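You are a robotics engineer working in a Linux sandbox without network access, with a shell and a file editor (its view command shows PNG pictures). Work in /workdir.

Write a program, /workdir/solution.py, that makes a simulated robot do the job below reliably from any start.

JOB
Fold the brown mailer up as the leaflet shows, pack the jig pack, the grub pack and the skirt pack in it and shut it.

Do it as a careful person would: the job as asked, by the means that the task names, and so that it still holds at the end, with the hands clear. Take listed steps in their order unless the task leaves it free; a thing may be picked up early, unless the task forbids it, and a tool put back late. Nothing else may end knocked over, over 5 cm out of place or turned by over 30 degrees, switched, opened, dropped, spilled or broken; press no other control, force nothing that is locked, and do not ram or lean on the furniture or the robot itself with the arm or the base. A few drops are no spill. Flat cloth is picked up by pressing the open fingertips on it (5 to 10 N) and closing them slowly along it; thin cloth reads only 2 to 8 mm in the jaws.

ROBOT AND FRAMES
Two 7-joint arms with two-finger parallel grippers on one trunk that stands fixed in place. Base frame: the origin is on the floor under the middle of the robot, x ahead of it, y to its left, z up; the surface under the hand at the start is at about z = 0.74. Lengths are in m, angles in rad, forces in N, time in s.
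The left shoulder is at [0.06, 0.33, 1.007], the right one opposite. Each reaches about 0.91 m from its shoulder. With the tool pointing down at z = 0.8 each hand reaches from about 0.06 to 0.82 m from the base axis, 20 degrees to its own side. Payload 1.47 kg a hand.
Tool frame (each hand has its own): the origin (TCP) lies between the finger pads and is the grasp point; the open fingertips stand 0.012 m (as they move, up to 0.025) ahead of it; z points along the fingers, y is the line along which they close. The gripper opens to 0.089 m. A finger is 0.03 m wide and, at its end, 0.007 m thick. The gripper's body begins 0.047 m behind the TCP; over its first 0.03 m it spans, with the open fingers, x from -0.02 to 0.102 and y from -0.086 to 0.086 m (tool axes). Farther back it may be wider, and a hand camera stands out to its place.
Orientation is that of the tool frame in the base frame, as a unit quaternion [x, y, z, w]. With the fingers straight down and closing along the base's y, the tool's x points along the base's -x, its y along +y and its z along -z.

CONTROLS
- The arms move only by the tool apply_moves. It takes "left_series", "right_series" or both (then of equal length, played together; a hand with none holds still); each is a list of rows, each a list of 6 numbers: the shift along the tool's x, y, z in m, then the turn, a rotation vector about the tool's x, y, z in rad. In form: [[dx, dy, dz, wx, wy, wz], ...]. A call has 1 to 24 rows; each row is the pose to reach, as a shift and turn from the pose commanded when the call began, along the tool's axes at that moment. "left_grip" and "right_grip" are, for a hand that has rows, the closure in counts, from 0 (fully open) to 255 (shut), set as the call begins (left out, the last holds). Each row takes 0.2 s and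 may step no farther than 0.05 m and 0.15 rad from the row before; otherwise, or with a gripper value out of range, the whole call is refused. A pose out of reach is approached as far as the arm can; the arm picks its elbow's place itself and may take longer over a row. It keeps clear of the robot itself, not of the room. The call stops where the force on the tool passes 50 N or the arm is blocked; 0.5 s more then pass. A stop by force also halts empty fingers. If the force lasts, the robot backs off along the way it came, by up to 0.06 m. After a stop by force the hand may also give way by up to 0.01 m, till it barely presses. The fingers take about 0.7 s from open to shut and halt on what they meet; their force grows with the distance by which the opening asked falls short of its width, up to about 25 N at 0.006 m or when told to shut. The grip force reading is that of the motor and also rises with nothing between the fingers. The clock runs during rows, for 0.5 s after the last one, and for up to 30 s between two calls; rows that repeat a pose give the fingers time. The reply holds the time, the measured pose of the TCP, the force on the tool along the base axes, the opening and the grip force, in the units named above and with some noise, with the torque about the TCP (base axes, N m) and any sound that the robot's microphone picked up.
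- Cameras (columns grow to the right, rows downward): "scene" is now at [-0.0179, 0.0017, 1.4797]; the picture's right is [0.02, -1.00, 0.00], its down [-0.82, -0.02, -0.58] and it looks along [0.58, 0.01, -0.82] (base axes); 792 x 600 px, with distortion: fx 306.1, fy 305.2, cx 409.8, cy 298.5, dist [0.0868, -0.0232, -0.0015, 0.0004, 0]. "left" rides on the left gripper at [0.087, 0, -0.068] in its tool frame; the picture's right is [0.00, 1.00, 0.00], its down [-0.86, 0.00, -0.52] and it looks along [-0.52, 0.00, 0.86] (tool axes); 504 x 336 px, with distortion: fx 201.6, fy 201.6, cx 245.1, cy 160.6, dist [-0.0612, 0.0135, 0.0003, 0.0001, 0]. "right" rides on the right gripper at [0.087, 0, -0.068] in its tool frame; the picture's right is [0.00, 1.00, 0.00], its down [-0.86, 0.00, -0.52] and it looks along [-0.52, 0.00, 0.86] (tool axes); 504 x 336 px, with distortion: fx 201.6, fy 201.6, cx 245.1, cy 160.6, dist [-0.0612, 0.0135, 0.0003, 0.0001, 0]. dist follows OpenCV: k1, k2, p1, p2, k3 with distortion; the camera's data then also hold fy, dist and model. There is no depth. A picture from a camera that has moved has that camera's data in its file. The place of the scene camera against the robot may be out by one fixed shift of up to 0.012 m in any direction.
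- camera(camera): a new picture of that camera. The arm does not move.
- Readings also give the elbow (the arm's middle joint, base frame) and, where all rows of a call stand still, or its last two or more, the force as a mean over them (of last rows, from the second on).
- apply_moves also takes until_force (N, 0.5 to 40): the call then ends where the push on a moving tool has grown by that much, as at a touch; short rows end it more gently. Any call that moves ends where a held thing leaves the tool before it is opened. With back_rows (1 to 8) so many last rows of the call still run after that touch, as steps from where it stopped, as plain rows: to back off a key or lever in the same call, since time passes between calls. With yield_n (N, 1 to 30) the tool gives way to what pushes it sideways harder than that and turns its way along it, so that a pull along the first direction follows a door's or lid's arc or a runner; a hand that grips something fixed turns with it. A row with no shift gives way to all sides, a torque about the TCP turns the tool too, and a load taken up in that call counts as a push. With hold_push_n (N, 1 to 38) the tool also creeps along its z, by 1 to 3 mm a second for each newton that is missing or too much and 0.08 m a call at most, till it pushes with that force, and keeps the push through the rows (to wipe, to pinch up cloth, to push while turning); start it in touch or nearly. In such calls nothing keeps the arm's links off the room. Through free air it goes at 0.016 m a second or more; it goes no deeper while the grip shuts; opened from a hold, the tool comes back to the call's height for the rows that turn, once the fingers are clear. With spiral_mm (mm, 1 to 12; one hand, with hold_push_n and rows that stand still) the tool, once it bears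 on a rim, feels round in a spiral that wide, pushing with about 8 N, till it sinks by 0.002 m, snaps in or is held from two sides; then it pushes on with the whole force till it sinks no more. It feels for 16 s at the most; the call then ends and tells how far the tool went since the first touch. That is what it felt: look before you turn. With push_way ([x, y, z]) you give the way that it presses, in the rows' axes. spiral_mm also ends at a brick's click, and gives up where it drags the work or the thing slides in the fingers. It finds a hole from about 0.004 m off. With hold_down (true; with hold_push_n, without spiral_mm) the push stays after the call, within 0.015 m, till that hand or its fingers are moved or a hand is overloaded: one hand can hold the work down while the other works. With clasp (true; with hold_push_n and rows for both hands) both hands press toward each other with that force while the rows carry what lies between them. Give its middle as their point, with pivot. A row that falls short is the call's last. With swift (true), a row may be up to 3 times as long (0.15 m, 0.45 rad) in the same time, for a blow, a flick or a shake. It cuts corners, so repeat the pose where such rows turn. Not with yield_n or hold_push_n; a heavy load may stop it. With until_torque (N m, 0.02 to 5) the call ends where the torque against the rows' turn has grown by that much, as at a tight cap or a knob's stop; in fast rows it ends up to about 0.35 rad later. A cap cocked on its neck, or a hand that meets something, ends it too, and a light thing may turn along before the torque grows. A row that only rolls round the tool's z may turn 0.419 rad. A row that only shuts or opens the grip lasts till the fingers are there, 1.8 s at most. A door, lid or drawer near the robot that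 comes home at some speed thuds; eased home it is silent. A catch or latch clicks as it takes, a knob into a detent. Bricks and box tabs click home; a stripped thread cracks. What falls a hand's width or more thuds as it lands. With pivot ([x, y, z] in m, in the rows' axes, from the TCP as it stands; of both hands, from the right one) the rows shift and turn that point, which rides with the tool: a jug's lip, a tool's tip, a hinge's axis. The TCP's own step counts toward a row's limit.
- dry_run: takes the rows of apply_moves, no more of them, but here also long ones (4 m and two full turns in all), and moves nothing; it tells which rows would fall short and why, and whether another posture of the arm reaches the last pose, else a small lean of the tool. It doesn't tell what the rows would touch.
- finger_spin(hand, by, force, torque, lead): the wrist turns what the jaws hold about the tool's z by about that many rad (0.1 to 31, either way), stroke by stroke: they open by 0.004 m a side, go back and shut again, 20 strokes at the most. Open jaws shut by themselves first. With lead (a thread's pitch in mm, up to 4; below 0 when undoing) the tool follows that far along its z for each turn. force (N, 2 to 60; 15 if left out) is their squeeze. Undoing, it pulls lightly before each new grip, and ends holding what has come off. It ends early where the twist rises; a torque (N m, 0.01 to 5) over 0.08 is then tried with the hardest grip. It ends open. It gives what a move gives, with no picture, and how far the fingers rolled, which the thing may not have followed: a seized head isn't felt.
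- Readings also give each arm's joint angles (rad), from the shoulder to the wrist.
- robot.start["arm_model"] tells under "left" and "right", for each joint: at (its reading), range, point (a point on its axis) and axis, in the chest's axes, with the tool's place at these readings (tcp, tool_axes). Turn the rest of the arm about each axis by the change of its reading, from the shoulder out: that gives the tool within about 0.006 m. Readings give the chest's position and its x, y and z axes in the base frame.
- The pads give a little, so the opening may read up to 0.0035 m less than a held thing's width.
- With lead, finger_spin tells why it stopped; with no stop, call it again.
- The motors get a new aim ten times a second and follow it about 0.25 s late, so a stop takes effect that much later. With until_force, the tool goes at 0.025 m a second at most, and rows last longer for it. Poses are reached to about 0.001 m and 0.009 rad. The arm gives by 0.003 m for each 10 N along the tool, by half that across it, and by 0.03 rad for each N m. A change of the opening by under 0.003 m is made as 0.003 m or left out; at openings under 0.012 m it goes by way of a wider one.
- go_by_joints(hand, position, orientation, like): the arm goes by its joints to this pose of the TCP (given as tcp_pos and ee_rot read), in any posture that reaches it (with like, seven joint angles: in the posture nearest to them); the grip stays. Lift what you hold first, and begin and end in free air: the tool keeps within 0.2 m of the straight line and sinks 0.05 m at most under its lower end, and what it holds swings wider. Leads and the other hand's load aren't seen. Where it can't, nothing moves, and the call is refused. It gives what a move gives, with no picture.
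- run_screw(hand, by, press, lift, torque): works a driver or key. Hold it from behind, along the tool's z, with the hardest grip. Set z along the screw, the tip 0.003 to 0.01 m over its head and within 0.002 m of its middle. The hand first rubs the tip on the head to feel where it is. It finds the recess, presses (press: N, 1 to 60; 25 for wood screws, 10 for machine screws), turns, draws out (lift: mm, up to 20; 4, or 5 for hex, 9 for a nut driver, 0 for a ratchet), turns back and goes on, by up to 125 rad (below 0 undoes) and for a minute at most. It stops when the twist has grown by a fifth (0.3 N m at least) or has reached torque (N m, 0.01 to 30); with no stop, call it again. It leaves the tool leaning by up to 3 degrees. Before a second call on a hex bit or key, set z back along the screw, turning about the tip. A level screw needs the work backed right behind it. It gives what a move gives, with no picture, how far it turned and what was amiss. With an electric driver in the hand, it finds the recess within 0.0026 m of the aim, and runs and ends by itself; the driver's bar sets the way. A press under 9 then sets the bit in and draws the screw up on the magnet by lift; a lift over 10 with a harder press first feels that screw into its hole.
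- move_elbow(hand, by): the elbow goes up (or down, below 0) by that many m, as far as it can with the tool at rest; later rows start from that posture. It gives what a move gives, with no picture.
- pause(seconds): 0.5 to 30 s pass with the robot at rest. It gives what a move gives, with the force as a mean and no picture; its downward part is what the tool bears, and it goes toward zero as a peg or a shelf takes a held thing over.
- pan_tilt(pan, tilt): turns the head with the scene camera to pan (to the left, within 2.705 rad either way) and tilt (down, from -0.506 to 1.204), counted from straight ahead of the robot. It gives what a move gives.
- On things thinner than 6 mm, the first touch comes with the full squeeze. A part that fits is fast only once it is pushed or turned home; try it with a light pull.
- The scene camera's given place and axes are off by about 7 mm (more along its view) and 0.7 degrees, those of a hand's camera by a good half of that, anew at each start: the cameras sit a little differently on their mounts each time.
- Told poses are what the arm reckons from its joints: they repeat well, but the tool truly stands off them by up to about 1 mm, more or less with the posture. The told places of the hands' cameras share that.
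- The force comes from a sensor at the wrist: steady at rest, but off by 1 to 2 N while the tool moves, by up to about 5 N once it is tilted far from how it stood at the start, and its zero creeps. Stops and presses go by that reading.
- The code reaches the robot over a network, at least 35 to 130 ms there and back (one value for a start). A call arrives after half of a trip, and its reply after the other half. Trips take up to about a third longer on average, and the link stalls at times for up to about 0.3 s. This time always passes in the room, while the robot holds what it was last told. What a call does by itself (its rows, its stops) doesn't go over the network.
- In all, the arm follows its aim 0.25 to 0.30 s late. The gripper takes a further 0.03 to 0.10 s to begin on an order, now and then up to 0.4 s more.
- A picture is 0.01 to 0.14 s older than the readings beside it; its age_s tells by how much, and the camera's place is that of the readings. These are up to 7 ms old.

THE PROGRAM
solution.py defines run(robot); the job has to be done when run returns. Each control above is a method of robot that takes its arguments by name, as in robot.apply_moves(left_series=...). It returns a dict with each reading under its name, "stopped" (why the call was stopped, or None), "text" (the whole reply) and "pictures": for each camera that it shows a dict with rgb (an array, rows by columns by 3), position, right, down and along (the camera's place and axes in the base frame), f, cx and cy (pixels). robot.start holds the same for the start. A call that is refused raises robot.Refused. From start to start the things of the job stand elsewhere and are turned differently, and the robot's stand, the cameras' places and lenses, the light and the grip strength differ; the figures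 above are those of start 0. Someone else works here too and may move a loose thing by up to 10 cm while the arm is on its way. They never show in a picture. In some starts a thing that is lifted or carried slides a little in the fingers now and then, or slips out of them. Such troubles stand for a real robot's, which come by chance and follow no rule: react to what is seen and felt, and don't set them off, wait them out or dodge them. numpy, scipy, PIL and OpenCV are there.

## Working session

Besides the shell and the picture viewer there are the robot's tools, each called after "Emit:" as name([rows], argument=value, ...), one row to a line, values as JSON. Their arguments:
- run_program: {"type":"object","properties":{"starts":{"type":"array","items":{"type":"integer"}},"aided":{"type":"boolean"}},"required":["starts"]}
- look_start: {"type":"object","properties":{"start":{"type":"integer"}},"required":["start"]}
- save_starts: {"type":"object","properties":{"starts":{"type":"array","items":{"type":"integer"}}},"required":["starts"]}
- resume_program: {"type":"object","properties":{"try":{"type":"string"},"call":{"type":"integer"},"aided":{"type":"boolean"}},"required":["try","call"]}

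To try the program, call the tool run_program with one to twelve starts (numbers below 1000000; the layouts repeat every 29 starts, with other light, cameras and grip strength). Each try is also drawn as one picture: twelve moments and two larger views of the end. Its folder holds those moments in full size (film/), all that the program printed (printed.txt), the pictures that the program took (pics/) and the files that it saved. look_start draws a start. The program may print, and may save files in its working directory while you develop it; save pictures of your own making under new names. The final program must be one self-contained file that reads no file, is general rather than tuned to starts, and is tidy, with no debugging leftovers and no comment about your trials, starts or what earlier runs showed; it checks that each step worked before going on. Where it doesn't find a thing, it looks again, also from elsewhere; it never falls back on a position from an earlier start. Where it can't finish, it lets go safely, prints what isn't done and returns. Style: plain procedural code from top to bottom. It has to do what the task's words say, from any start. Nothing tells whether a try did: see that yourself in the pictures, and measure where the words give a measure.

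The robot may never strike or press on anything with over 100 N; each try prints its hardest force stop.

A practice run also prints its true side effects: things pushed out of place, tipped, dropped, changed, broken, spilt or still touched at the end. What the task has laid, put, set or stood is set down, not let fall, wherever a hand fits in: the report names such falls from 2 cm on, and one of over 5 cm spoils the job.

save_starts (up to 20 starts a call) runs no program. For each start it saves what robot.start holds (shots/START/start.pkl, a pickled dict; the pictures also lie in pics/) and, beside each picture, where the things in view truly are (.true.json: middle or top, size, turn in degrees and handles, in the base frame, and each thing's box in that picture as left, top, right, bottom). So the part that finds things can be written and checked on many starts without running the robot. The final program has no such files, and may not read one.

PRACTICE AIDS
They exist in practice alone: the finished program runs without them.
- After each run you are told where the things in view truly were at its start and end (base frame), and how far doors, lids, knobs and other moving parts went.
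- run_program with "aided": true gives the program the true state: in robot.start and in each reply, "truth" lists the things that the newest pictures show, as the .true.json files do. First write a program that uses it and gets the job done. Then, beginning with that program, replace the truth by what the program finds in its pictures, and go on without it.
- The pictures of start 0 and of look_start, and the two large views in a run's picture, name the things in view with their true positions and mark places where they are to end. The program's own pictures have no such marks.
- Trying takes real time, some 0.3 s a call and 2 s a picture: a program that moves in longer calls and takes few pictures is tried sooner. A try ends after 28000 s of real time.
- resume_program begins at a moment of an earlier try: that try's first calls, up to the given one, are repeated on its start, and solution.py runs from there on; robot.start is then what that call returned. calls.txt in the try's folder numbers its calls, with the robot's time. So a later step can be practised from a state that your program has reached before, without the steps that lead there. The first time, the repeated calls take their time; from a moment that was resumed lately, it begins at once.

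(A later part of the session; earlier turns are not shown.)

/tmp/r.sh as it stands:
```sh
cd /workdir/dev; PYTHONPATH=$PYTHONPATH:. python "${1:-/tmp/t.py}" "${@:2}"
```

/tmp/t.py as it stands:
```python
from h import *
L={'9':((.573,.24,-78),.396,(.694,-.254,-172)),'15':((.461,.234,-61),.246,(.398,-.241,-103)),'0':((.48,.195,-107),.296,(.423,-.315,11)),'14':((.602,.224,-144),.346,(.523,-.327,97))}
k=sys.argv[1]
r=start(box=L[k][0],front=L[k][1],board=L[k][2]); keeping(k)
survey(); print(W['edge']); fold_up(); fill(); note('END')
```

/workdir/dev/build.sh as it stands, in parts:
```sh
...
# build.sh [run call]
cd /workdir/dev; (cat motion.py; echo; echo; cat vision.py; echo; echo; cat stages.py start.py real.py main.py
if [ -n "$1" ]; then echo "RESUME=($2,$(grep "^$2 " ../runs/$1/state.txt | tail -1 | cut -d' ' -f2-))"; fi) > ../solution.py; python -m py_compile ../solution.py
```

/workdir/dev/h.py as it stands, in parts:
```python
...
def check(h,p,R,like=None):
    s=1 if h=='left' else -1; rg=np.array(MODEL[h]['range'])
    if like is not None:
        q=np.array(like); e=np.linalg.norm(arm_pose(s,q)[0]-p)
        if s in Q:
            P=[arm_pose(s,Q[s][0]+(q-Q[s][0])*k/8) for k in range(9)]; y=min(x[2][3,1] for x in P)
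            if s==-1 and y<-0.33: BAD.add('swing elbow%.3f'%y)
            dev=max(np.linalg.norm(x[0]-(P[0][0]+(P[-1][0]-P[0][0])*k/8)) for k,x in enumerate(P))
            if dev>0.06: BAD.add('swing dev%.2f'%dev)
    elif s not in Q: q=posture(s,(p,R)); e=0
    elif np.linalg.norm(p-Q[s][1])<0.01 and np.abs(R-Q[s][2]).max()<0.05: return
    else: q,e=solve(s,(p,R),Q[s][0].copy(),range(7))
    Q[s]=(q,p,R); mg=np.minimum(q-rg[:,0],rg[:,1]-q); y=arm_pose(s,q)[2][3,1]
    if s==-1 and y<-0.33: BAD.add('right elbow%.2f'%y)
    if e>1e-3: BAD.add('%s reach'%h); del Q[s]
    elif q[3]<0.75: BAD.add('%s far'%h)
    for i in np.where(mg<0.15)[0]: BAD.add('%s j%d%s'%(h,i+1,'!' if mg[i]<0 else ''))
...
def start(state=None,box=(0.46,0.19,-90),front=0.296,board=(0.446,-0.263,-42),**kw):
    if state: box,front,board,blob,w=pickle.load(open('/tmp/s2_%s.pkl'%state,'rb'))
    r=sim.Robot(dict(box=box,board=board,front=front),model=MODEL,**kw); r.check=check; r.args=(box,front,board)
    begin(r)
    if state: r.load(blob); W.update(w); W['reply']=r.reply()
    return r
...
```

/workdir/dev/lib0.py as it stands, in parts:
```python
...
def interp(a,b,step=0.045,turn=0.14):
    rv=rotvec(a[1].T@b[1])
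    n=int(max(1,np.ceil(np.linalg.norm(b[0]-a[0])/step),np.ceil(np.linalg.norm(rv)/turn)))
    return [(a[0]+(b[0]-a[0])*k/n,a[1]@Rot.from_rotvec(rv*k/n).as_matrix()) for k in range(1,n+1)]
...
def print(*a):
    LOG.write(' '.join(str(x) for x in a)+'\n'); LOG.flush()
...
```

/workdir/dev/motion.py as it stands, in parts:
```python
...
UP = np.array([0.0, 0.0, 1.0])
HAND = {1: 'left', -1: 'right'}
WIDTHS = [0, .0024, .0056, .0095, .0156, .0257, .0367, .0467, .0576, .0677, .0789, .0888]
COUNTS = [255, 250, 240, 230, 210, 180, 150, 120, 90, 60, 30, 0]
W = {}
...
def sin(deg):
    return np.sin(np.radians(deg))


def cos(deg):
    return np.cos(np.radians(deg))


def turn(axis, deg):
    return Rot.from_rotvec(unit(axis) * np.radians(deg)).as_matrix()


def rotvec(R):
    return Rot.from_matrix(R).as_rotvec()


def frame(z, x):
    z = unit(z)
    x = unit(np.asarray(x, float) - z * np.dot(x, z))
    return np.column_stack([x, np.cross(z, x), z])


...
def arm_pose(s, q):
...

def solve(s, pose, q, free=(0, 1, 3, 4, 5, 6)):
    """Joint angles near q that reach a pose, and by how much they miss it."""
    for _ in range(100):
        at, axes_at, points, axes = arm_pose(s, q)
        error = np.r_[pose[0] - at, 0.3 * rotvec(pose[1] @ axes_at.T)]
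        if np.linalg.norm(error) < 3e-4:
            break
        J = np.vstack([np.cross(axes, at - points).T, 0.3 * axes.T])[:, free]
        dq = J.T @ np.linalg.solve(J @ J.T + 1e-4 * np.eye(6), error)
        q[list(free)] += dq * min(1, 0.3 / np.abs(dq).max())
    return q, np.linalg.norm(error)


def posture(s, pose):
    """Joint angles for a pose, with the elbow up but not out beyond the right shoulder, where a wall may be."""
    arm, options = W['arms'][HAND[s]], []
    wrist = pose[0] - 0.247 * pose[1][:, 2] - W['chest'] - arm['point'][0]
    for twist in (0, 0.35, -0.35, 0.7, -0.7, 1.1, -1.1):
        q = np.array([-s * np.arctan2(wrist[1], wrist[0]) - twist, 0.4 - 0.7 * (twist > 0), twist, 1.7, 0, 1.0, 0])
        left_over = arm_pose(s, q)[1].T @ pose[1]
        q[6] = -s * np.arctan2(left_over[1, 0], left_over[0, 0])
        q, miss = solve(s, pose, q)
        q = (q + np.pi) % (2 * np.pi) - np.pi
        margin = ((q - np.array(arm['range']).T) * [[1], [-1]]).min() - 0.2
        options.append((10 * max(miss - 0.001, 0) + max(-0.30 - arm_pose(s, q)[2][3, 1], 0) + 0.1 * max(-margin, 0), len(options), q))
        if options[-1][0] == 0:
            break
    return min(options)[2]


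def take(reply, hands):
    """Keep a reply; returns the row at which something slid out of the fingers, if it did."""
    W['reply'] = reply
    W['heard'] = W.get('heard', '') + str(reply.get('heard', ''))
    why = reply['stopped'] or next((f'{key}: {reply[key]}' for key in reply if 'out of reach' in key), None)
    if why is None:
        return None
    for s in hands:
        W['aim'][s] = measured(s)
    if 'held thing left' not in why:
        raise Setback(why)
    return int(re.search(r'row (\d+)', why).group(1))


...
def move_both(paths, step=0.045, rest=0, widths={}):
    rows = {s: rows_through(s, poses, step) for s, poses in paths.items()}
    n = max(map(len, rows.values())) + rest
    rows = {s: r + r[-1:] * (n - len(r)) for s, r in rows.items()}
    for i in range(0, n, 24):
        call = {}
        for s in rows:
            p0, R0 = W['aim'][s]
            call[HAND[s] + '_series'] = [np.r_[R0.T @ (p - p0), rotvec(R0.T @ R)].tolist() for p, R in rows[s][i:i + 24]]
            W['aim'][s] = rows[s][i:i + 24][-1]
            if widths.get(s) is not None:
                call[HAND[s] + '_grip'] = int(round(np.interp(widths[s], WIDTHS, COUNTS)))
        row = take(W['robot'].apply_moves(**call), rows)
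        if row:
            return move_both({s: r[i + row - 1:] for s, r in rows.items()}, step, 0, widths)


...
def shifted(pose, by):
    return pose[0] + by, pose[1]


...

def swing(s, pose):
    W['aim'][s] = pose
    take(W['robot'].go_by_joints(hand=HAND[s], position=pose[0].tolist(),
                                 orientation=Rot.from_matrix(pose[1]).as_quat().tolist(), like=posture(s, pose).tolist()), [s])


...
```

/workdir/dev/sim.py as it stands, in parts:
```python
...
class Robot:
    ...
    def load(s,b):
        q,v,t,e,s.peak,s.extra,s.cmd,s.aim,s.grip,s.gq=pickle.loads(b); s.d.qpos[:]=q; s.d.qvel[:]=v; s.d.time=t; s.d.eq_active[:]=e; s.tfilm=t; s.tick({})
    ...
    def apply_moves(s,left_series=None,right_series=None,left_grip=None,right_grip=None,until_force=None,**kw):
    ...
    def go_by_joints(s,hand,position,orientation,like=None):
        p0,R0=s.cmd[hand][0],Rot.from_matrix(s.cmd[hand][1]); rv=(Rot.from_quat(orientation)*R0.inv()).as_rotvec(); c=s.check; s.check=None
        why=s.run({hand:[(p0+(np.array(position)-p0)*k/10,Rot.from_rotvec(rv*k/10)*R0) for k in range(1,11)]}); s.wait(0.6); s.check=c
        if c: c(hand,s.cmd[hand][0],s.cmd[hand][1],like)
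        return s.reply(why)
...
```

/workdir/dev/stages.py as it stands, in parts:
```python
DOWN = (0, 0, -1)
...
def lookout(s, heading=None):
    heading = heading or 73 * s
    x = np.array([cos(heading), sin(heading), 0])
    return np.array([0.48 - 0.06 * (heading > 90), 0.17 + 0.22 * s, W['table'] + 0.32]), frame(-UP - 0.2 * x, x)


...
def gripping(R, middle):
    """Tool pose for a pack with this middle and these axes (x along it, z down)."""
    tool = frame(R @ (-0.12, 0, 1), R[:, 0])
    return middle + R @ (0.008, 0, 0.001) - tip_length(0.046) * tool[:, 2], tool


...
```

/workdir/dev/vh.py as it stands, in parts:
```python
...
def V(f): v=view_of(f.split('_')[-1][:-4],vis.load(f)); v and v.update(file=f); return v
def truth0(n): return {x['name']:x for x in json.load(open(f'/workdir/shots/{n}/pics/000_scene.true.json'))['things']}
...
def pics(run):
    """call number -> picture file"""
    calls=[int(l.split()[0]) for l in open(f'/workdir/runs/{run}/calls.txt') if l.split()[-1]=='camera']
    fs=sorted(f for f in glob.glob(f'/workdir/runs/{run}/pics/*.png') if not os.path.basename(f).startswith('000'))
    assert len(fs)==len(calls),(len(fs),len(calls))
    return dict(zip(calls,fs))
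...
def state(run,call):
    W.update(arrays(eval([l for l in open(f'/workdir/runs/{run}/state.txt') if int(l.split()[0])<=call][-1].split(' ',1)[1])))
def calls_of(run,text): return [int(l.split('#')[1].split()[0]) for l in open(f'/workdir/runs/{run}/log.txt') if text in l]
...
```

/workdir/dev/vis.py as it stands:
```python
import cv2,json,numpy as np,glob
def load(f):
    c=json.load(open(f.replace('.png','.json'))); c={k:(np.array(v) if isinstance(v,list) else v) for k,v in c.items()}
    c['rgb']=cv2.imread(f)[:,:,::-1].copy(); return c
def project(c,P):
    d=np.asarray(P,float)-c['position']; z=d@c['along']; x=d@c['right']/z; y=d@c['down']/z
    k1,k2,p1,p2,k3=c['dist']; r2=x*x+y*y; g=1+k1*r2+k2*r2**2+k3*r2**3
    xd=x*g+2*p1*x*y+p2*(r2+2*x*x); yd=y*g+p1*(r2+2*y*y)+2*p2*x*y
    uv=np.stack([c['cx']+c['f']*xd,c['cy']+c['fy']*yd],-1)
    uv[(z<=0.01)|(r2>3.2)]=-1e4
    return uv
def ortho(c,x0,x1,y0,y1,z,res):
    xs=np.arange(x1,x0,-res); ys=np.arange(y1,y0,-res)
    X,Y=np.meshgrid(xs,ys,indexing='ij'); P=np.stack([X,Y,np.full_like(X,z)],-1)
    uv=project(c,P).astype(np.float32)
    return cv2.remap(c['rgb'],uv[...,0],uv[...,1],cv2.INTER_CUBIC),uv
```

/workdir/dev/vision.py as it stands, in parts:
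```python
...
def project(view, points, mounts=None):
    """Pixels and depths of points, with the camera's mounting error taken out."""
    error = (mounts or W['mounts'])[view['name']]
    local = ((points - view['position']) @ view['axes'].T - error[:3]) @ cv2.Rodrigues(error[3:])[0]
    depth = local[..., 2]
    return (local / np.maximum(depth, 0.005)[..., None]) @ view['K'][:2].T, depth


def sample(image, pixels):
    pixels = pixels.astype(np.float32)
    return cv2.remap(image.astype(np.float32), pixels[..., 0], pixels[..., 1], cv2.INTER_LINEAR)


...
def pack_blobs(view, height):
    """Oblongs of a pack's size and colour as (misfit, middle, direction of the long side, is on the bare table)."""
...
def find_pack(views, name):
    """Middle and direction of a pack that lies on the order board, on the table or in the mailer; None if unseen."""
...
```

View /tmp/s.png

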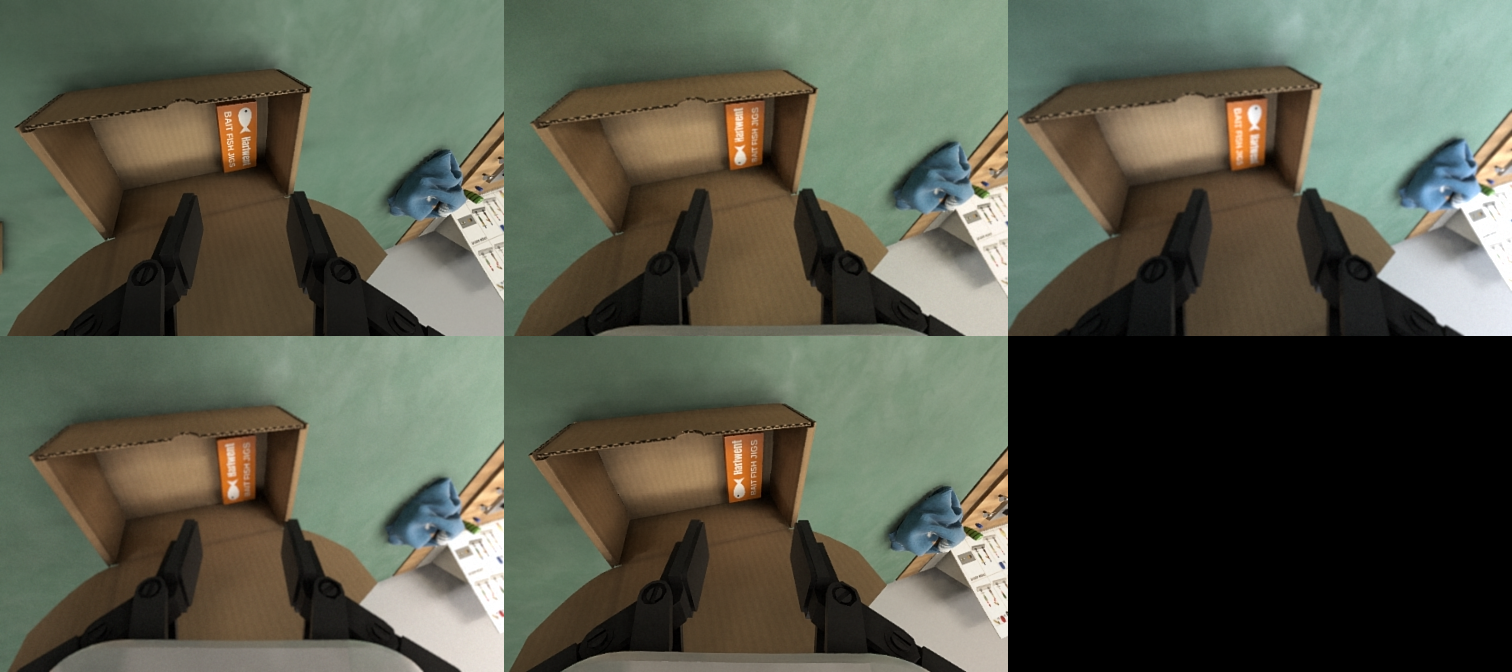

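```bash
cd /workdir/runs; awk '$1>=328 && $2!="camera" {printf "%s %s R:",$1,substr($2,1,5); for(i=16;i<=28;i++) printf " %s",$i; print ""}' 049_start9/joints.txt; cat > /tmp/v.py <<'E'
from vh import *
import pickle
exec(open('/workdir/dev/stages.py').read())
W['arms']=pickle.load(open('/workdir/shots/1/start.pkl','rb'))['arm_model']; W['chest']=np.array([0,0,1.0069])
run='049_start9'; state(run,335); P=pics(run)
vs=[V(P[c]) for c in (333,334,335)]
m,yaw=find_pack(vs,'jig'); print(m,yaw)
bearing = np.degrees(np.arctan2(m[1] + 0.33, m[0] - 0.06))
heading = bearing - 20 + (yaw - bearing + 20) % 180
pose = gripping(frame(DOWN, (cos(heading), sin(heading), 0)), m); hover=shifted(pose,0.14*UP)
print(heading,hover[0],posture(-1,hover),posture(-1,lookout(-1)))
E
/tmp/r.sh /tmp/v.py
```

```text
328 apply R: 0.258 0.136 0.494 2.140 0.833 0.569 -1.482 0.136 -0.284 1.291 0.435 0.094 0.942
329 apply R: 0.190 0.049 0.319 1.742 0.185 1.314 1.744 0.120 -0.302 1.297 0.480 -0.050 1.060
330 go_by R: 0.190 0.047 0.319 1.744 0.187 1.316 1.740 0.119 -0.302 1.297 0.480 -0.050 1.060
331 go_by R: 0.190 0.047 0.319 1.744 0.187 1.316 1.740 0.119 -0.302 1.297 0.480 -0.050 1.060
332 pause R: 0.190 0.047 0.319 1.744 0.187 1.316 1.740 0.119 -0.302 1.297 0.480 -0.050 1.060
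336 apply R: 1.326 0.887 -1.735 0.700 1.237 2.121 3.054 0.164 -0.127 1.199 0.446 0.102 1.174
337 apply R: 1.293 0.995 -2.025 0.709 1.531 2.234 3.061 0.169 -0.119 1.186 0.446 0.102 1.173
[0.5478 0.2743 0.76  ] 82.8749836510982
82.8749836510982 [0.5491 0.285  0.9221] [ 1.2419  1.2073 -1.1     0.6616  0.9206  1.5718 -0.8088] [0.5012 0.0463 0.     1.7403 0.1997 1.3194 1.7289]
```

```bash
cat > /tmp/v.py <<'E'
from vh import *
import pickle
exec(open('/workdir/dev/stages.py').read())
def cands(view,name):
    red, green, blue = view['smooth'].transpose(2, 0, 1)
    view['pack'] = {'jig': (red > 1.43 * green) & (blue < 0.54 * green), 'grub': (red < 0.78 * green) & (blue < 0.68 * green),
                        'skirt': (red < 0.82 * green) & (blue > 1.33 * green)}[name] & (red + green + blue > 30)
    for misfit, middle, yaw, bare in pack_blobs(view, 0.02):
        R=turn(UP,yaw); g=np.stack(np.meshgrid(np.linspace(-.04,.04,20),np.linspace(-.019,.019,12),[0]),-1).reshape(20,12,3)@R.T+middle
        c=sample(view['smooth'],project(view,g)[0]).reshape(-1,3)
        yield misfit,middle,yaw,np.percentile(c[:,0]/c[:,1],[25,75]),np.percentile(c[:,2]/c[:,1],[25,75]),c.mean()
TR={0:[(0.478,-0.304),(0.521,-0.237),(0.565,-0.17)],5:[(0.594,-0.285),(0.527,-0.242),(0.46,-0.198)],9:[(0.682,-0.175),(0.694,-0.254),(0.705,-0.334)],11:[(0.32,-0.223),(0.398,-0.241),(0.475,-0.26)],14:[(0.506,-0.274),(0.585,-0.261),(0.664,-0.248)],15:[(0.556,-0.248),(0.477,-0.237),(0.398,-0.226)],18:[(0.479,-0.32),(0.45,-0.246),(0.42,-0.172)]}
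for s in TR:
    run=f'049_start{s}'; c0=calls_of(run,'DONE fold the left side')[-1]; state(run,c0); P=pics(run)
    for c in [c for c in P if c>c0-3][:12]:
        v=V(P[c])
        for k,name in enumerate(('jig','grub','skirt')):
            for m,mid,yaw,r,b,br in cands(v,name):
                d=np.linalg.norm(mid[:2]-TR[s][k])
                if d>0.01 or name=='jig': print(s,c,v['name'],name,'%.3f'%m,'FALSE' if d>0.01 else '%.1f'%(d*1000),mid[:2].round(2),r.round(2),b.round(2),round(br))
E
/tmp/r.sh /tmp/v.py
```

```text
0 296 right jig 0.010 0.5 [ 0.48 -0.3 ] [1.32 1.65] [0.48 0.72] 158
0 299 right jig 0.007 1.0 [ 0.48 -0.3 ] [1.26 1.75] [0.43 0.77] 146
0 307 left jig 0.013 FALSE [0.43 0.01] [1.66 1.81] [0.39 0.49] 80
5 298 right jig 0.012 1.4 [ 0.59 -0.28] [1.3  1.62] [0.49 0.73] 164
5 301 right jig 0.007 2.3 [ 0.6  -0.29] [1.29 1.71] [0.45 0.78] 156
9 333 scene jig 0.014 5.2 [ 0.68 -0.18] [1.41 1.64] [0.49 0.67] 131
9 335 right jig 0.011 FALSE [0.55 0.27] [1.43 1.53] [0.45 0.52] 26
11 360 scene jig 0.015 1.3 [ 0.32 -0.22] [1.32 1.63] [0.47 0.7 ] 149
11 365 right jig 0.007 0.4 [ 0.32 -0.22] [1.25 1.68] [0.45 0.79] 170
11 373 left jig 0.011 FALSE [ 0.39 -0.  ] [1.68 1.8 ] [0.4  0.47] 96
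14 313 scene jig 0.016 4.7 [ 0.5  -0.28] [1.41 1.66] [0.46 0.66] 129
14 318 right jig 0.008 2.0 [ 0.51 -0.28] [1.23 1.67] [0.45 0.82] 142
14 332 right jig 0.007 3.7 [ 0.5  -0.28] [1.32 1.6 ] [0.5  0.73] 156
14 335 right jig 0.008 1.9 [ 0.51 -0.28] [1.22 1.67] [0.46 0.82] 168
14 343 scene jig 0.019 3.4 [ 0.5  -0.28] [1.4  1.65] [0.48 0.67] 133
15 310 scene jig 0.017 3.8 [ 0.55 -0.25] [1.35 1.61] [0.48 0.67] 141
15 315 right jig 0.007 1.3 [ 0.56 -0.25] [1.25 1.7 ] [0.46 0.81] 133
18 312 scene jig 0.018 3.6 [ 0.48 -0.32] [1.36 1.68] [0.46 0.68] 135
18 317 right jig 0.008 2.9 [ 0.48 -0.32] [1.28 1.76] [0.39 0.76] 135
```

```bash
cd /workdir/dev; python - <<'E'
import re
def sub(f,a,b,n=1):
    s=open(f).read(); assert s.count(a)>=1,(f,a); open(f,'w').write(s.replace(a,b) if n==0 else s.replace(a,b,n))
# motion
sub('motion.py','''def posture(s, pose):
    """Joint angles for a pose, with the elbow up but not out beyond the right shoulder, where a wall may be."""''','''def posture(s, pose, descent=0.0):
    """Joint angles for a pose that keep the elbow inside the right shoulder, where a wall may be, also on the way down."""''')
sub('motion.py','''        margin = ((q - np.array(arm['range']).T) * [[1], [-1]]).min() - 0.2
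        options.append((10 * max(miss - 0.001, 0) + max(-0.315 - arm_pose(s, q)[2][3, 1], 0) + 0.1 * max(-margin, 0), len(options), q))
'''.replace('-0.315','-0.30'),'''        cost, lower = 0.0, q
        for depth in np.arange(0, descent + 0.01, 0.035):
            lower, miss = solve(s, shifted(pose, -depth * UP), lower.copy(), range(7))
            margin = ((lower - np.array(arm['range']).T) * [[1], [-1]]).min()
            cost = max(cost, 10 * max(miss - 0.001, 0) + max(-0.305 - arm_pose(s, lower)[2][3, 1], 0) + 0.1 * max(0.2 - margin, 0))
        options.append((cost, len(options), q))
''')
sub('motion.py','''        q, miss = solve(s, pose, q)
        q = (q + np.pi) % (2 * np.pi) - np.pi
''','''        q = (solve(s, pose, q)[0] + np.pi) % (2 * np.pi) - np.pi
''')
sub('motion.py','''def swing(s, pose):
    W['aim'][s] = pose
    take(W['robot'].go_by_joints(hand=HAND[s], position=pose[0].tolist(),
                                 orientation=Rot.from_matrix(pose[1]).as_quat().tolist(), like=posture(s, pose).tolist()), [s])
''','''def swing(s, pose, descent=0.0):
    reply = W['robot'].go_by_joints(hand=HAND[s], position=pose[0].tolist(),
                                    orientation=Rot.from_matrix(pose[1]).as_quat().tolist(), like=posture(s, pose, descent).tolist())
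    W['aim'][s] = pose
    take(reply, [s])
''')
sub('motion.py','''        call = {}
        for s in rows:
            p0, R0 = W['aim'][s]
            call[HAND[s] + '_series'] = [np.r_[R0.T @ (p - p0), rotvec(R0.T @ R)].tolist() for p, R in rows[s][i:i + 24]]
            W['aim'][s] = rows[s][i:i + 24][-1]
            if widths.get(s) is not None:
                call[HAND[s] + '_grip'] = int(round(np.interp(widths[s], WIDTHS, COUNTS)))
        row = take(W['robot'].apply_moves(**call), rows)
''','''        call = {}
        for s in rows:
            p0, R0 = W['aim'][s]
            call[HAND[s] + '_series'] = [np.r_[R0.T @ (p - p0), rotvec(R0.T @ R)].tolist() for p, R in rows[s][i:i + 24]]
            if widths.get(s) is not None:
                call[HAND[s] + '_grip'] = int(round(np.interp(widths[s], WIDTHS, COUNTS)))
        reply = W['robot'].apply_moves(**call)
        W['aim'].update({s: r[i:i + 24][-1] for s, r in rows.items()})
        row = take(reply, rows)
''')
E
cat > /tmp/v.py <<'E'
from vh import *
import pickle
exec(open('/workdir/dev/stages.py').read())
W['arms']=pickle.load(open('/workdir/shots/1/start.pkl','rb'))['arm_model']; W['chest']=np.array([0,0,1.0069]); W['table']=0.74
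t=time.time(); n=0
for s in range(20):
    T=truth0(s)
    for cam in('right','left'):
        for x in json.load(open(f'/workdir/shots/{s}/pics/000_{cam}.true.json'))['things']: T.setdefault(x['name'],x)
    out=[]
    for nm in('jig','grub','skirt'):
        if nm+' pack' not in T: continue
        m=np.array(T[nm+' pack']['centre']); yaw=T[nm+' pack']['yaw']
        bearing = np.degrees(np.arctan2(m[1] + 0.33, m[0] - 0.06))
        heading = bearing - 20 + (yaw - bearing + 20) % 180
        pose = gripping(frame(DOWN, (cos(heading), sin(heading), 0)), m); hover=shifted(pose,0.14*UP)
        q=posture(-1,hover,0.14); n+=1; q2,miss=solve(-1,pose,q.copy(),range(7))
        out.append('%s h%.0f tw%.2f j5 %.1f j6 %.1f j7 %.1f e %.3f %.3f'%(m[:2].round(2),heading,q[2],q2[4],q2[5],q2[6],arm_pose(-1,q)[2][3,1],arm_pose(-1,q2)[2][3,1]))
    print(s,' | '.join(out))
print((time.time()-t)/n)
E
/tmp/r.sh /tmp/v.py
```

```text
0 [ 0.48 -0.3 ] h144 tw1.10 j5 0.4 j6 0.4 j7 -2.7 e -0.212 -0.245 | [ 0.52 -0.24] h147 tw0.00 j5 -0.2 j6 0.5 j7 -2.2 e -0.319 -0.300 | [ 0.56 -0.17] h150 tw0.00 j5 -0.2 j6 0.6 j7 -2.1 e -0.295 -0.273
1 [ 0.39 -0.32] h135 tw0.70 j5 0.3 j6 0.4 j7 -2.4 e -0.215 -0.272 | [ 0.45 -0.26] h138 tw1.10 j5 0.6 j6 0.5 j7 -2.6 e -0.176 -0.202 | [ 0.5 -0.2] h142 tw0.35 j5 -0.4 j6 0.5 j7 -1.9 e -0.312 -0.314
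2 [ 0.6  -0.32] h94 tw-0.35 j5 0.1 j6 0.7 j7 -1.6 e -0.295 -0.277 | [ 0.52 -0.33] h97 tw-1.10 j5 0.4 j6 0.6 j7 -1.9 e -0.315 -0.227 | [ 0.44 -0.34] h100 tw1.10 j5 1.6 j6 1.7 j7 -2.6 e -0.043 -0.045
3 [ 0.63 -0.32] h13 tw-0.35 j5 0.2 j6 1.0 j7 -0.3 e -0.293 -0.285 | [ 0.61 -0.25] h17 tw0.00 j5 -0.0 j6 0.9 j7 -0.1 e -0.302 -0.296 | [ 0.59 -0.17] h20 tw0.00 j5 -0.0 j6 0.9 j7 -0.0 e -0.279 -0.268
4 [ 0.59 -0.2 ] h172 tw0.00 j5 -0.1 j6 0.5 j7 -2.7 e -0.304 -0.287 | [ 0.58 -0.28] h-5 tw-0.35 j5 0.2 j6 0.9 j7 0.0 e -0.292 -0.277 | [ 0.57 -0.36] h-2 tw-0.70 j5 0.4 j6 0.9 j7 -0.3 e -0.283 -0.264
5 [ 0.59 -0.28] h54 tw-0.35 j5 0.1 j6 0.8 j7 -0.9 e -0.283 -0.266 | [ 0.53 -0.24] h57 tw-0.35 j5 0.1 j6 0.7 j7 -0.8 e -0.294 -0.261 | [ 0.46 -0.2 ] h60 tw0.35 j5 -0.3 j6 0.7 j7 -0.5 e -0.311 -0.309
6 [ 0.44 -0.39] h8 tw0.00 j5 -0.1 j6 0.7 j7 -0.2 e -0.333 -0.344 | [ 0.42 -0.32] h11 tw1.10 j5 0.4 j6 0.7 j7 -0.4 e -0.224 -0.247 | [ 0.41 -0.24] h14 tw1.10 j5 1.5 j6 1.9 j7 -0.9 e -0.036 -0.038
7 [ 0.59 -0.33] h-15 tw-0.35 j5 0.2 j6 0.9 j7 0.1 e -0.304 -0.293 | [ 0.6  -0.25] h168 tw-0.35 j5 0.2 j6 0.5 j7 -2.9 e -0.294 -0.267 | [ 0.62 -0.17] h171 tw0.00 j5 -0.1 j6 0.6 j7 -2.6 e -0.289 -0.272
8 [ 0.52 -0.33] h21 tw-0.70 j5 0.3 j6 0.8 j7 -0.6 e -0.300 -0.261 | [ 0.49 -0.26] h25 tw-1.10 j5 0.5 j6 0.8 j7 -0.6 e -0.296 -0.210 | [ 0.45 -0.19] h28 tw-1.10 j5 0.5 j6 0.8 j7 -0.5 e -0.310 -0.199
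9 [ 0.68 -0.18] h5 tw0.00 j5 0.0 j6 1.2 j7 0.1 e -0.271 -0.267 | [ 0.69 -0.25] h8 tw0.00 j5 -0.0 j6 1.2 j7 -0.0 e -0.300 -0.298 | [ 0.7  -0.33] h12 tw-0.35 j5 0.3 j6 1.2 j7 -0.3 e -0.305 -0.294
10 [ 0.55 -0.19] h98 tw0.00 j5 -0.2 j6 0.7 j7 -1.2 e -0.293 -0.272 | [ 0.47 -0.2 ] h101 tw0.35 j5 -0.3 j6 0.6 j7 -1.1 e -0.311 -0.310 | [ 0.39 -0.22] h104 tw1.10 j5 0.9 j6 0.7 j7 -2.0 e -0.154 -0.148
11 [ 0.32 -0.22] h73 tw0.70 j5 0.3 j6 0.6 j7 -1.0 e -0.255 -0.264 | [ 0.4  -0.24] h77 tw1.10 j5 0.6 j6 0.7 j7 -1.5 e -0.172 -0.181 | [ 0.48 -0.26] h80 tw0.00 j5 -0.2 j6 0.6 j7 -1.0 e -0.322 -0.304
12 [ 0.52 -0.2 ] h35 tw0.00 j5 -0.0 j6 0.8 j7 -0.3 e -0.297 -0.280 | [ 0.57 -0.26] h38 tw-0.35 j5 0.1 j6 0.8 j7 -0.6 e -0.282 -0.261 | [ 0.62 -0.32] h41 tw-0.35 j5 0.1 j6 0.9 j7 -0.8 e -0.289 -0.278
13 [ 0.42 -0.22] h18 tw0.35 j5 -0.1 j6 0.7 j7 0.1 e -0.313 -0.318 | [ 0.45 -0.29] h21 tw0.00 j5 -0.0 j6 0.7 j7 -0.2 e -0.327 -0.318 | [ 0.48 -0.37] h24 tw-1.10 j5 0.4 j6 0.8 j7 -0.8 e -0.330 -0.244
14 [ 0.51 -0.27] h96 tw0.00 j5 -0.2 j6 0.6 j7 -1.3 e -0.320 -0.306 | [ 0.58 -0.26] h99 tw-0.35 j5 0.0 j6 0.7 j7 -1.6 e -0.286 -0.260 | [ 0.66 -0.25] h103 tw0.00 j5 -0.2 j6 0.8 j7 -1.5 e -0.294 -0.287
15 [ 0.56 -0.25] h79 tw-0.35 j5 0.0 j6 0.7 j7 -1.2 e -0.288 -0.259 | [ 0.48 -0.24] h82 tw0.00 j5 -0.2 j6 0.6 j7 -1.0 e -0.318 -0.297 | [ 0.4  -0.23] h85 tw1.10 j5 0.6 j6 0.7 j7 -1.5 e -0.177 -0.184
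16 [ 0.48 -0.32] h145 tw1.10 j5 0.4 j6 0.4 j7 -2.7 e -0.214 -0.248 | [ 0.52 -0.25] h148 tw0.00 j5 -0.2 j6 0.5 j7 -2.2 e -0.321 -0.304 | [ 0.57 -0.18] h151 tw0.00 j5 -0.2 j6 0.5 j7 -2.2 e -0.299 -0.278
17 [ 0.52 -0.27] h120 tw0.00 j5 -0.2 j6 0.5 j7 -1.7 e -0.321 -0.306 | [ 0.58 -0.23] h123 tw0.00 j5 -0.2 j6 0.6 j7 -1.8 e -0.301 -0.286 | [ 0.65 -0.18] h126 tw0.00 j5 -0.2 j6 0.8 j7 -1.8 e -0.278 -0.265
18 [ 0.48 -0.32] h18 tw-1.10 j5 0.4 j6 0.8 j7 -0.6 e -0.326 -0.231 | [ 0.45 -0.25] h21 tw0.00 j5 -0.0 j6 0.7 j7 -0.1 e -0.322 -0.305 | [ 0.42 -0.17] h25 tw0.35 j5 -0.1 j6 0.7 j7 0.1 e -0.311 -0.305
19 [ 0.58 -0.33] h3 tw-0.35 j5 0.2 j6 0.9 j7 -0.2 e -0.303 -0.291 | [ 0.57 -0.25] h6 tw-0.35 j5 0.2 j6 0.9 j7 -0.1 e -0.283 -0.264 | [ 0.56 -0.17] h10 tw0.00 j5 0.0 j6 0.9 j7 0.1 e -0.286 -0.272
0.020850372314453126
```

```bash
cd /workdir/dev; python - <<'E'
s=open('motion.py').read()
a=s.index('def solve('); b=s.index('def take(')
s=s[:a]+'''def solve(s, pose, q, elbow=None):
    """Joint angles near q that reach a pose, with the elbow at this y if given, and by how much they miss it."""
    for _ in range(100):
        at, axes_at, points, axes = arm_pose(s, q)
        error = np.r_[pose[0] - at, 0.3 * rotvec(pose[1] @ axes_at.T), elbow - points[3, 1] if elbow else 0]
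        if np.linalg.norm(error) < 3e-4:
            break
        sideways = np.cross(axes, points[3] - points)[:, 1] * (np.arange(7) < 3) * bool(elbow)
        J = np.vstack([np.cross(axes, at - points).T, 0.3 * axes.T, sideways])
        dq = J.T @ np.linalg.solve(J @ J.T + 1e-4 * np.eye(7), error)
        q = q + dq * min(1, 0.3 / np.abs(dq).max())
    return q, np.linalg.norm(error)


def posture(s, pose, descent=0.0):
    """Joint angles for a pose that keep the elbow inside the right shoulder, where a wall may be, also on the way down."""
    arm, options = W['arms'][HAND[s]], []
    wrist = pose[0] - 0.247 * pose[1][:, 2] - W['chest'] - arm['point'][0]
    for twist, elbow in ((0, None), (-0.6, -0.285), (0.6, -0.285), (-1.2, -0.25), (1.2, -0.25)):
        q = np.array([-s * np.arctan2(wrist[1], wrist[0]) - twist, -0.3 if twist > 0 else 0.3, twist, 1.9, 0, 1.0, 0])
        left_over = arm_pose(s, q)[1].T @ pose[1]
        q[6] = -s * np.arctan2(left_over[1, 0], left_over[0, 0])
        q = lower = (solve(s, pose, q, elbow)[0] + np.pi) % (2 * np.pi) - np.pi
        cost = 0.0
        for depth in np.arange(0, descent + 0.01, 0.035):
            lower, miss = solve(s, shifted(pose, -depth * UP), lower)
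            margin = ((lower - np.array(arm['range']).T) * [[1], [-1]]).min()
            cost = max(cost, 10 * max(miss - 0.001, 0) + max(-0.305 - arm_pose(s, lower)[2][3, 1], 0) + 0.1 * max(0.2 - margin, 0))
        options.append((cost, len(options), q))
        if cost == 0:
            break
    return min(options)[2]


'''+s[b:]
open('motion.py','w').write(s)
E
sed -i 's/,q.copy(),range(7))/,q.copy())/; s/tw%.2f j5/q%s j5/; s/heading,q\[2\],/heading,q[:3].round(1),/' /tmp/v.py; sed -i 's/Q\[s\]\[0\].copy(),range(7))/Q[s][0].copy())/' h.py; cat >> /tmp/v.py <<'E'
for s in HAND:
    for hd in (None,135,110,150): q=posture(s,lookout(s,hd)); print(s,hd,q.round(2),arm_pose(s,q)[2][3].round(3))
E
/tmp/r.sh /tmp/v.py
```

```text
0 [ 0.48 -0.3 ] h144 q[ 0.1 -0.2 -0. ] j5 -0.2 j6 0.4 j7 -2.2 e -0.332 -0.321 | [ 0.52 -0.24] h147 q[ 1.9  0.3 -1.7] j5 0.5 j6 0.5 j7 -2.7 e -0.250 -0.203 | [ 0.56 -0.17] h150 q[ 0.4  0.2 -0. ] j5 -0.1 j6 0.6 j7 -2.2 e -0.294 -0.270
1 [ 0.39 -0.32] h135 q[ 2.7  0.6 -2.6] j5 0.0 j6 0.3 j7 -2.3 e -0.250 -0.295 | [ 0.45 -0.26] h138 q[ 2.8  0.3 -2.6] j5 -0.4 j6 0.4 j7 -1.9 e -0.285 -0.332 | [ 0.5 -0.2] h142 q[ 2.1  0.3 -1.8] j5 0.5 j6 0.5 j7 -2.5 e -0.250 -0.200
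2 [ 0.6  -0.32] h94 q[ 0.5  0.3 -0.5] j5 0.1 j6 0.7 j7 -1.6 e -0.285 -0.263 | [ 0.52 -0.33] h97 q[ 1.5  0.1 -1.4] j5 0.5 j6 0.6 j7 -1.9 e -0.285 -0.214 | [ 0.44 -0.34] h100 q[ 0.1 -0.2 -0. ] j5 -0.3 j6 0.5 j7 -1.5 e -0.333 -0.326
3 [ 0.63 -0.32] h13 q[ 0.3  0.6 -0.4] j5 0.3 j6 1.0 j7 -0.4 e -0.285 -0.275 | [ 0.61 -0.25] h17 q[ 0.2  0.5 -0. ] j5 -0.0 j6 0.9 j7 -0.1 e -0.302 -0.296 | [ 0.59 -0.17] h20 q[ 0.3  0.4 -0. ] j5 -0.0 j6 0.9 j7 -0.0 e -0.279 -0.268
4 [ 0.59 -0.2 ] h172 q[ 0.3  0.2 -0. ] j5 -0.1 j6 0.5 j7 -2.7 e -0.303 -0.286 | [ 0.58 -0.28] h-5 q[ 0.4  0.4 -0.4] j5 0.3 j6 0.9 j7 -0.0 e -0.285 -0.268 | [ 0.57 -0.36] h-2 q[ 0.5  0.4 -0.7] j5 0.4 j6 0.9 j7 -0.3 e -0.285 -0.267
5 [ 0.59 -0.28] h54 q[ 0.4  0.4 -0.3] j5 0.1 j6 0.8 j7 -0.9 e -0.285 -0.268 | [ 0.53 -0.24] h57 q[ 0.7  0.2 -0.5] j5 0.2 j6 0.7 j7 -0.9 e -0.285 -0.243 | [ 0.46 -0.2 ] h60 q[ 2.   0.1 -1.7] j5 0.5 j6 0.7 j7 -1.0 e -0.285 -0.189
6 [ 0.44 -0.39] h8 q[-1.4 -0.3  1.2] j5 0.4 j6 0.7 j7 -0.6 e -0.250 -0.254 | [ 0.42 -0.32] h11 q[ 0.1 -0.2 -0. ] j5 -0.0 j6 0.7 j7 -0.1 e -0.330 -0.325 | [ 0.41 -0.24] h14 q[ 0.3 -0.2  0. ] j5 0.0 j6 0.7 j7 0.0 e -0.331 -0.308
7 [ 0.59 -0.33] h-15 q[ 0.5  0.4 -0.6] j5 0.4 j6 0.9 j7 0.0 e -0.285 -0.269 | [ 0.6  -0.25] h168 q[ 0.2  0.2 -0. ] j5 -0.1 j6 0.5 j7 -2.7 e -0.311 -0.299 | [ 0.62 -0.17] h171 q[ 0.3  0.3 -0. ] j5 -0.1 j6 0.6 j7 -2.6 e -0.288 -0.271
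8 [ 0.52 -0.33] h21 q[ 0.9  0.2 -0.9] j5 0.4 j6 0.8 j7 -0.6 e -0.285 -0.238 | [ 0.49 -0.26] h25 q[ 1.4  0.1 -1.2] j5 0.5 j6 0.8 j7 -0.6 e -0.285 -0.198 | [ 0.45 -0.19] h28 q[ 1.9  0.1 -1.5] j5 0.5 j6 0.8 j7 -0.5 e -0.285 -0.186
9 [ 0.68 -0.18] h5 q[0.2 0.8 0. ] j5 0.0 j6 1.2 j7 0.1 e -0.271 -0.268 | [ 0.69 -0.25] h8 q[ 0.1  0.8 -0. ] j5 -0.0 j6 1.2 j7 -0.0 e -0.300 -0.298 | [ 0.7  -0.33] h12 q[ 0.3  1.  -0.7] j5 0.5 j6 1.3 j7 -0.4 e -0.285 -0.265
10 [ 0.55 -0.19] h98 q[ 0.4  0.2 -0. ] j5 -0.2 j6 0.7 j7 -1.2 e -0.292 -0.269 | [ 0.47 -0.2 ] h101 q[ 2.2  0.3 -1.9] j5 0.4 j6 0.6 j7 -1.7 e -0.250 -0.197 | [ 0.39 -0.22] h104 q[-0.2 -0.4  0.6] j5 -0.3 j6 0.5 j7 -1.2 e -0.285 -0.310
11 [ 0.32 -0.22] h73 q[-0.1 -0.6  0.6] j5 0.1 j6 0.6 j7 -0.9 e -0.285 -0.286 | [ 0.4  -0.24] h77 q[ 2.9  0.3 -2.5] j5 -0.3 j6 0.6 j7 -0.8 e -0.285 -0.320 | [ 0.48 -0.26] h80 q[ 2.   0.3 -1.8] j5 0.4 j6 0.7 j7 -1.4 e -0.250 -0.206
12 [ 0.52 -0.2 ] h35 q[ 0.3  0.2 -0. ] j5 -0.0 j6 0.8 j7 -0.3 e -0.296 -0.279 | [ 0.57 -0.26] h38 q[ 0.4  0.3 -0.3] j5 0.1 j6 0.8 j7 -0.6 e -0.285 -0.266 | [ 0.62 -0.32] h41 q[ 0.4  0.5 -0.4] j5 0.2 j6 0.9 j7 -0.8 e -0.285 -0.273
13 [ 0.42 -0.22] h18 q[ 0.3 -0.1 -0. ] j5 -0.0 j6 0.7 j7 -0.0 e -0.325 -0.301 | [ 0.45 -0.29] h21 q[ 1.9  0.3 -1.9] j5 0.5 j6 0.8 j7 -0.6 e -0.250 -0.217 | [ 0.48 -0.37] h24 q[ 1.5  0.2 -1.6] j5 0.5 j6 0.8 j7 -0.8 e -0.285 -0.229
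14 [ 0.51 -0.27] h96 q[ 1.8  0.1 -1.6] j5 0.4 j6 0.6 j7 -1.8 e -0.285 -0.203 | [ 0.58 -0.26] h99 q[ 0.2  0.2 -0. ] j5 -0.2 j6 0.7 j7 -1.4 e -0.304 -0.292 | [ 0.66 -0.25] h103 q[ 0.2  0.5 -0. ] j5 -0.1 j6 0.8 j7 -1.5 e -0.291 -0.283
15 [ 0.56 -0.25] h79 q[ 0.3  0.2 -0. ] j5 -0.1 j6 0.7 j7 -1.1 e -0.304 -0.289 | [ 0.48 -0.24] h82 q[ 2.   0.3 -1.8] j5 0.4 j6 0.7 j7 -1.4 e -0.250 -0.200 | [ 0.4  -0.23] h85 q[ 2.9  0.3 -2.5] j5 -0.3 j6 0.6 j7 -0.9 e -0.285 -0.319
16 [ 0.48 -0.32] h145 q[ 0.1 -0.2 -0. ] j5 -0.2 j6 0.4 j7 -2.3 e -0.332 -0.324 | [ 0.52 -0.25] h148 q[ 1.9  0.3 -1.7] j5 0.5 j6 0.5 j7 -2.7 e -0.250 -0.208 | [ 0.57 -0.18] h151 q[ 0.4  0.2 -0. ] j5 -0.1 j6 0.5 j7 -2.2 e -0.298 -0.275
17 [ 0.52 -0.27] h120 q[ 1.9  0.1 -1.7] j5 0.4 j6 0.6 j7 -2.2 e -0.285 -0.208 | [ 0.58 -0.23] h123 q[ 0.3  0.2 -0. ] j5 -0.2 j6 0.6 j7 -1.8 e -0.300 -0.283 | [ 0.65 -0.18] h126 q[ 0.3  0.5 -0. ] j5 -0.1 j6 0.8 j7 -1.8 e -0.275 -0.262
18 [ 0.48 -0.32] h18 q[ 1.6  0.2 -1.6] j5 0.5 j6 0.8 j7 -0.6 e -0.285 -0.217 | [ 0.45 -0.25] h21 q[ 2.   0.3 -1.8] j5 0.5 j6 0.8 j7 -0.5 e -0.250 -0.206 | [ 0.42 -0.17] h25 q[ 2.2  0.3 -1.9] j5 0.5 j6 0.8 j7 -0.4 e -0.250 -0.196
19 [ 0.58 -0.33] h3 q[ 0.5  0.4 -0.6] j5 0.3 j6 0.9 j7 -0.3 e -0.285 -0.267 | [ 0.57 -0.25] h6 q[ 0.4  0.3 -0.3] j5 0.2 j6 0.9 j7 -0.1 e -0.285 -0.266 | [ 0.56 -0.17] h10 q[0.3 0.3 0. ] j5 0.0 j6 0.9 j7 0.1 e -0.286 -0.272
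0.01460171143213908
1 None [-0.27 -0.11  0.03  1.89  0.17  1.47  1.01] [0.08  0.334 1.304]
1 135 [-0.29 -0.48  0.01  2.26  0.19  1.27  2.03] [-0.024  0.304  1.291]
1 110 [-0.31 -0.41  0.02  2.19  0.21  1.36  1.58] [-0.004  0.308  1.297]
1 150 [-0.26 -0.51  0.01  2.29  0.15  1.22  2.32] [-0.034  0.304  1.288]
-1 None [0.46 0.05 0.05 1.74 0.2  1.32 1.73] [ 0.118 -0.299  1.297]
-1 135 [-0.25 -0.16  0.93  1.89 -0.07  1.33 -1.66] [ 0.054 -0.285  1.301]
-1 110 [ 0.79 -0.02 -0.03  1.79 -0.18  1.45 -1.13] [ 0.094 -0.298  1.301]
-1 150 [-0.2  -0.22  0.86  1.95 -0.02  1.26 -1.96] [ 0.039 -0.285  1.3  ]
```

```bash
cd /workdir/dev; python - <<'E'
def sub(f,a,b,n=1):
    s=open(f).read(); assert s.count(a)>=1,(f,a); open(f,'w').write(s.replace(a,b) if n==0 else s.replace(a,b,n))
sub('motion.py',"max(-0.305 - arm_pose(s, lower)[2][3, 1], 0)","max(limit - arm_pose(s, lower)[2][3, 1], 0)")
sub('motion.py',"arm, options = W['arms'][HAND[s]], []","arm, options, limit = W['arms'][HAND[s]], [], -0.337 if descent else -0.305")
sub('motion.py',"((0, None), (-0.6, -0.285), (0.6, -0.285), (-1.2, -0.25), (1.2, -0.25))","((0, None), (0.6, -0.29), (-0.6, -0.29), (1.2, -0.26), (-1.2, -0.26))")
E
/tmp/r.sh /tmp/v.py | tr '|' '\n' | grep -v -E "q\[.{8,11} -?0\. \]"; grep -B1 -A1 ELBOW ../runs/049_start{2,9}/log.txt | cut -c1-150;  awk '$1>=315 && $1<=322 && $2!="camera" {printf "%s %s R:",$1,substr($2,1,5); for(i=16;i<=28;i++) printf " %s",$i; print ""}' ../runs/049_start2/joints.txt
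```

```text
1 [ 0.39 -0.32] h135 q[-0.2 -0.5  0.3] j5 -0.1 j6 0.3 j7 -2.2 e -0.290 -0.313 
 [ 0.45 -0.26] h138 q[-0.3 -0.3  0.5] j5 -0.4 j6 0.4 j7 -1.9 e -0.290 -0.330 
 [ 0.58 -0.28] h-5 q[0.1 0.3 0. ] j5 0.0 j6 0.9 j7 0.2 e -0.319 -0.315 
 [ 0.57 -0.36] h-2 q[-2.7 -0.4  2.5] j5 0.4 j6 0.9 j7 -0.3 e -0.290 -0.273
9 [ 0.68 -0.18] h5 q[0.2 0.8 0. ] j5 0.0 j6 1.2 j7 0.1 e -0.271 -0.268 
 [ 0.39 -0.22] h104 q[-0.2 -0.4  0.6] j5 -0.3 j6 0.5 j7 -1.2 e -0.290 -0.310
11 [ 0.32 -0.22] h73 q[-0.1 -0.6  0.5] j5 0.1 j6 0.6 j7 -0.9 e -0.290 -0.289 
 [ 0.4  -0.24] h77 q[-0.2 -0.3  0.6] j5 -0.2 j6 0.6 j7 -0.8 e -0.290 -0.319 
 [ 0.48 -0.37] h24 q[-0.  0. -0.] j5 -0.1 j6 0.7 j7 -0.4 e -0.333 -0.336
 [ 0.4  -0.23] h85 q[-0.2 -0.3  0.6] j5 -0.3 j6 0.6 j7 -0.9 e -0.290 -0.317
 [ 0.57 -0.25] h6 q[0.2 0.3 0. ] j5 0.0 j6 0.9 j7 0.0 e -0.309 -0.301 
 [ 0.56 -0.17] h10 q[0.3 0.3 0. ] j5 0.0 j6 0.9 j7 0.1 e -0.286 -0.272
0.006472436587015787
1 None [-0.27 -0.11  0.03  1.89  0.17  1.47  1.01] [0.08  0.334 1.304]
1 135 [-0.29 -0.48  0.01  2.26  0.19  1.27  2.03] [-0.024  0.304  1.291]
1 110 [-0.31 -0.41  0.02  2.19  0.21  1.36  1.58] [-0.004  0.308  1.297]
1 150 [-0.26 -0.51  0.01  2.29  0.15  1.22  2.32] [-0.034  0.304  1.288]
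-1 None [0.46 0.05 0.05 1.74 0.2  1.32 1.73] [ 0.118 -0.299  1.297]
-1 135 [-0.15 -0.14  0.85  1.89 -0.09  1.33 -1.64] [ 0.058 -0.29   1.302]
-1 110 [ 0.79 -0.02 -0.03  1.79 -0.18  1.45 -1.13] [ 0.094 -0.298  1.301]
-1 150 [-0.12 -0.2   0.8   1.95 -0.04  1.26 -1.94] [ 0.043 -0.29   1.301]
../runs/049_start2/log.txt-460.4 #317 seen [-0.7, 1.3, -0.4]  
../runs/049_start2/log.txt:   ELBOW #318 [0.282, -0.344, 1.2048]
../runs/049_start2/log.txt-467.4 #319 wall up [ 0.4 -0.2 -1.8] err [-0.4 -0.2  0.7] 0.2 0.0695 bro(0.456,0.229,0.742,28,0) ROW=84 RWT=4 RBE=89 RIW=3
--
../runs/049_start9/log.txt-403.4 #267 seen [1.2, -0.8, -0.6] LFE 87/91 
../runs/049_start9/log.txt:   ELBOW #268 [0.302, -0.3411, 1.1802]
../runs/049_start9/log.txt-410.4 #269 wall up [-0.61 -0.69  0.16] err [-0.  -0.1  0.3] 0.3 0.0698 bro(0.496,0.23,0.742,28,0) RIW=3 RWT=4 ROW=83 RBE=89
318 apply R: -0.175 0.684 0.490 1.806 1.045 0.927 -1.339 0.282 -0.344 1.205 0.581 -0.023 0.846
319 apply R: 0.044 0.567 0.597 1.951 1.204 0.517 -1.257 0.252 -0.292 1.231 0.522 0.085 0.851
320 apply R: 0.583 0.548 0.291 1.976 0.958 0.098 -0.723 0.215 -0.210 1.231 0.495 0.131 0.815
321 apply R: 1.044 0.539 -0.166 1.981 0.667 0.136 -0.248 0.165 -0.166 1.232 0.486 0.141 0.817
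322 apply R: 1.325 0.609 -0.463 1.951 0.499 0.211 0.028 0.133 -0.136 1.221 0.486 0.142 0.812
```

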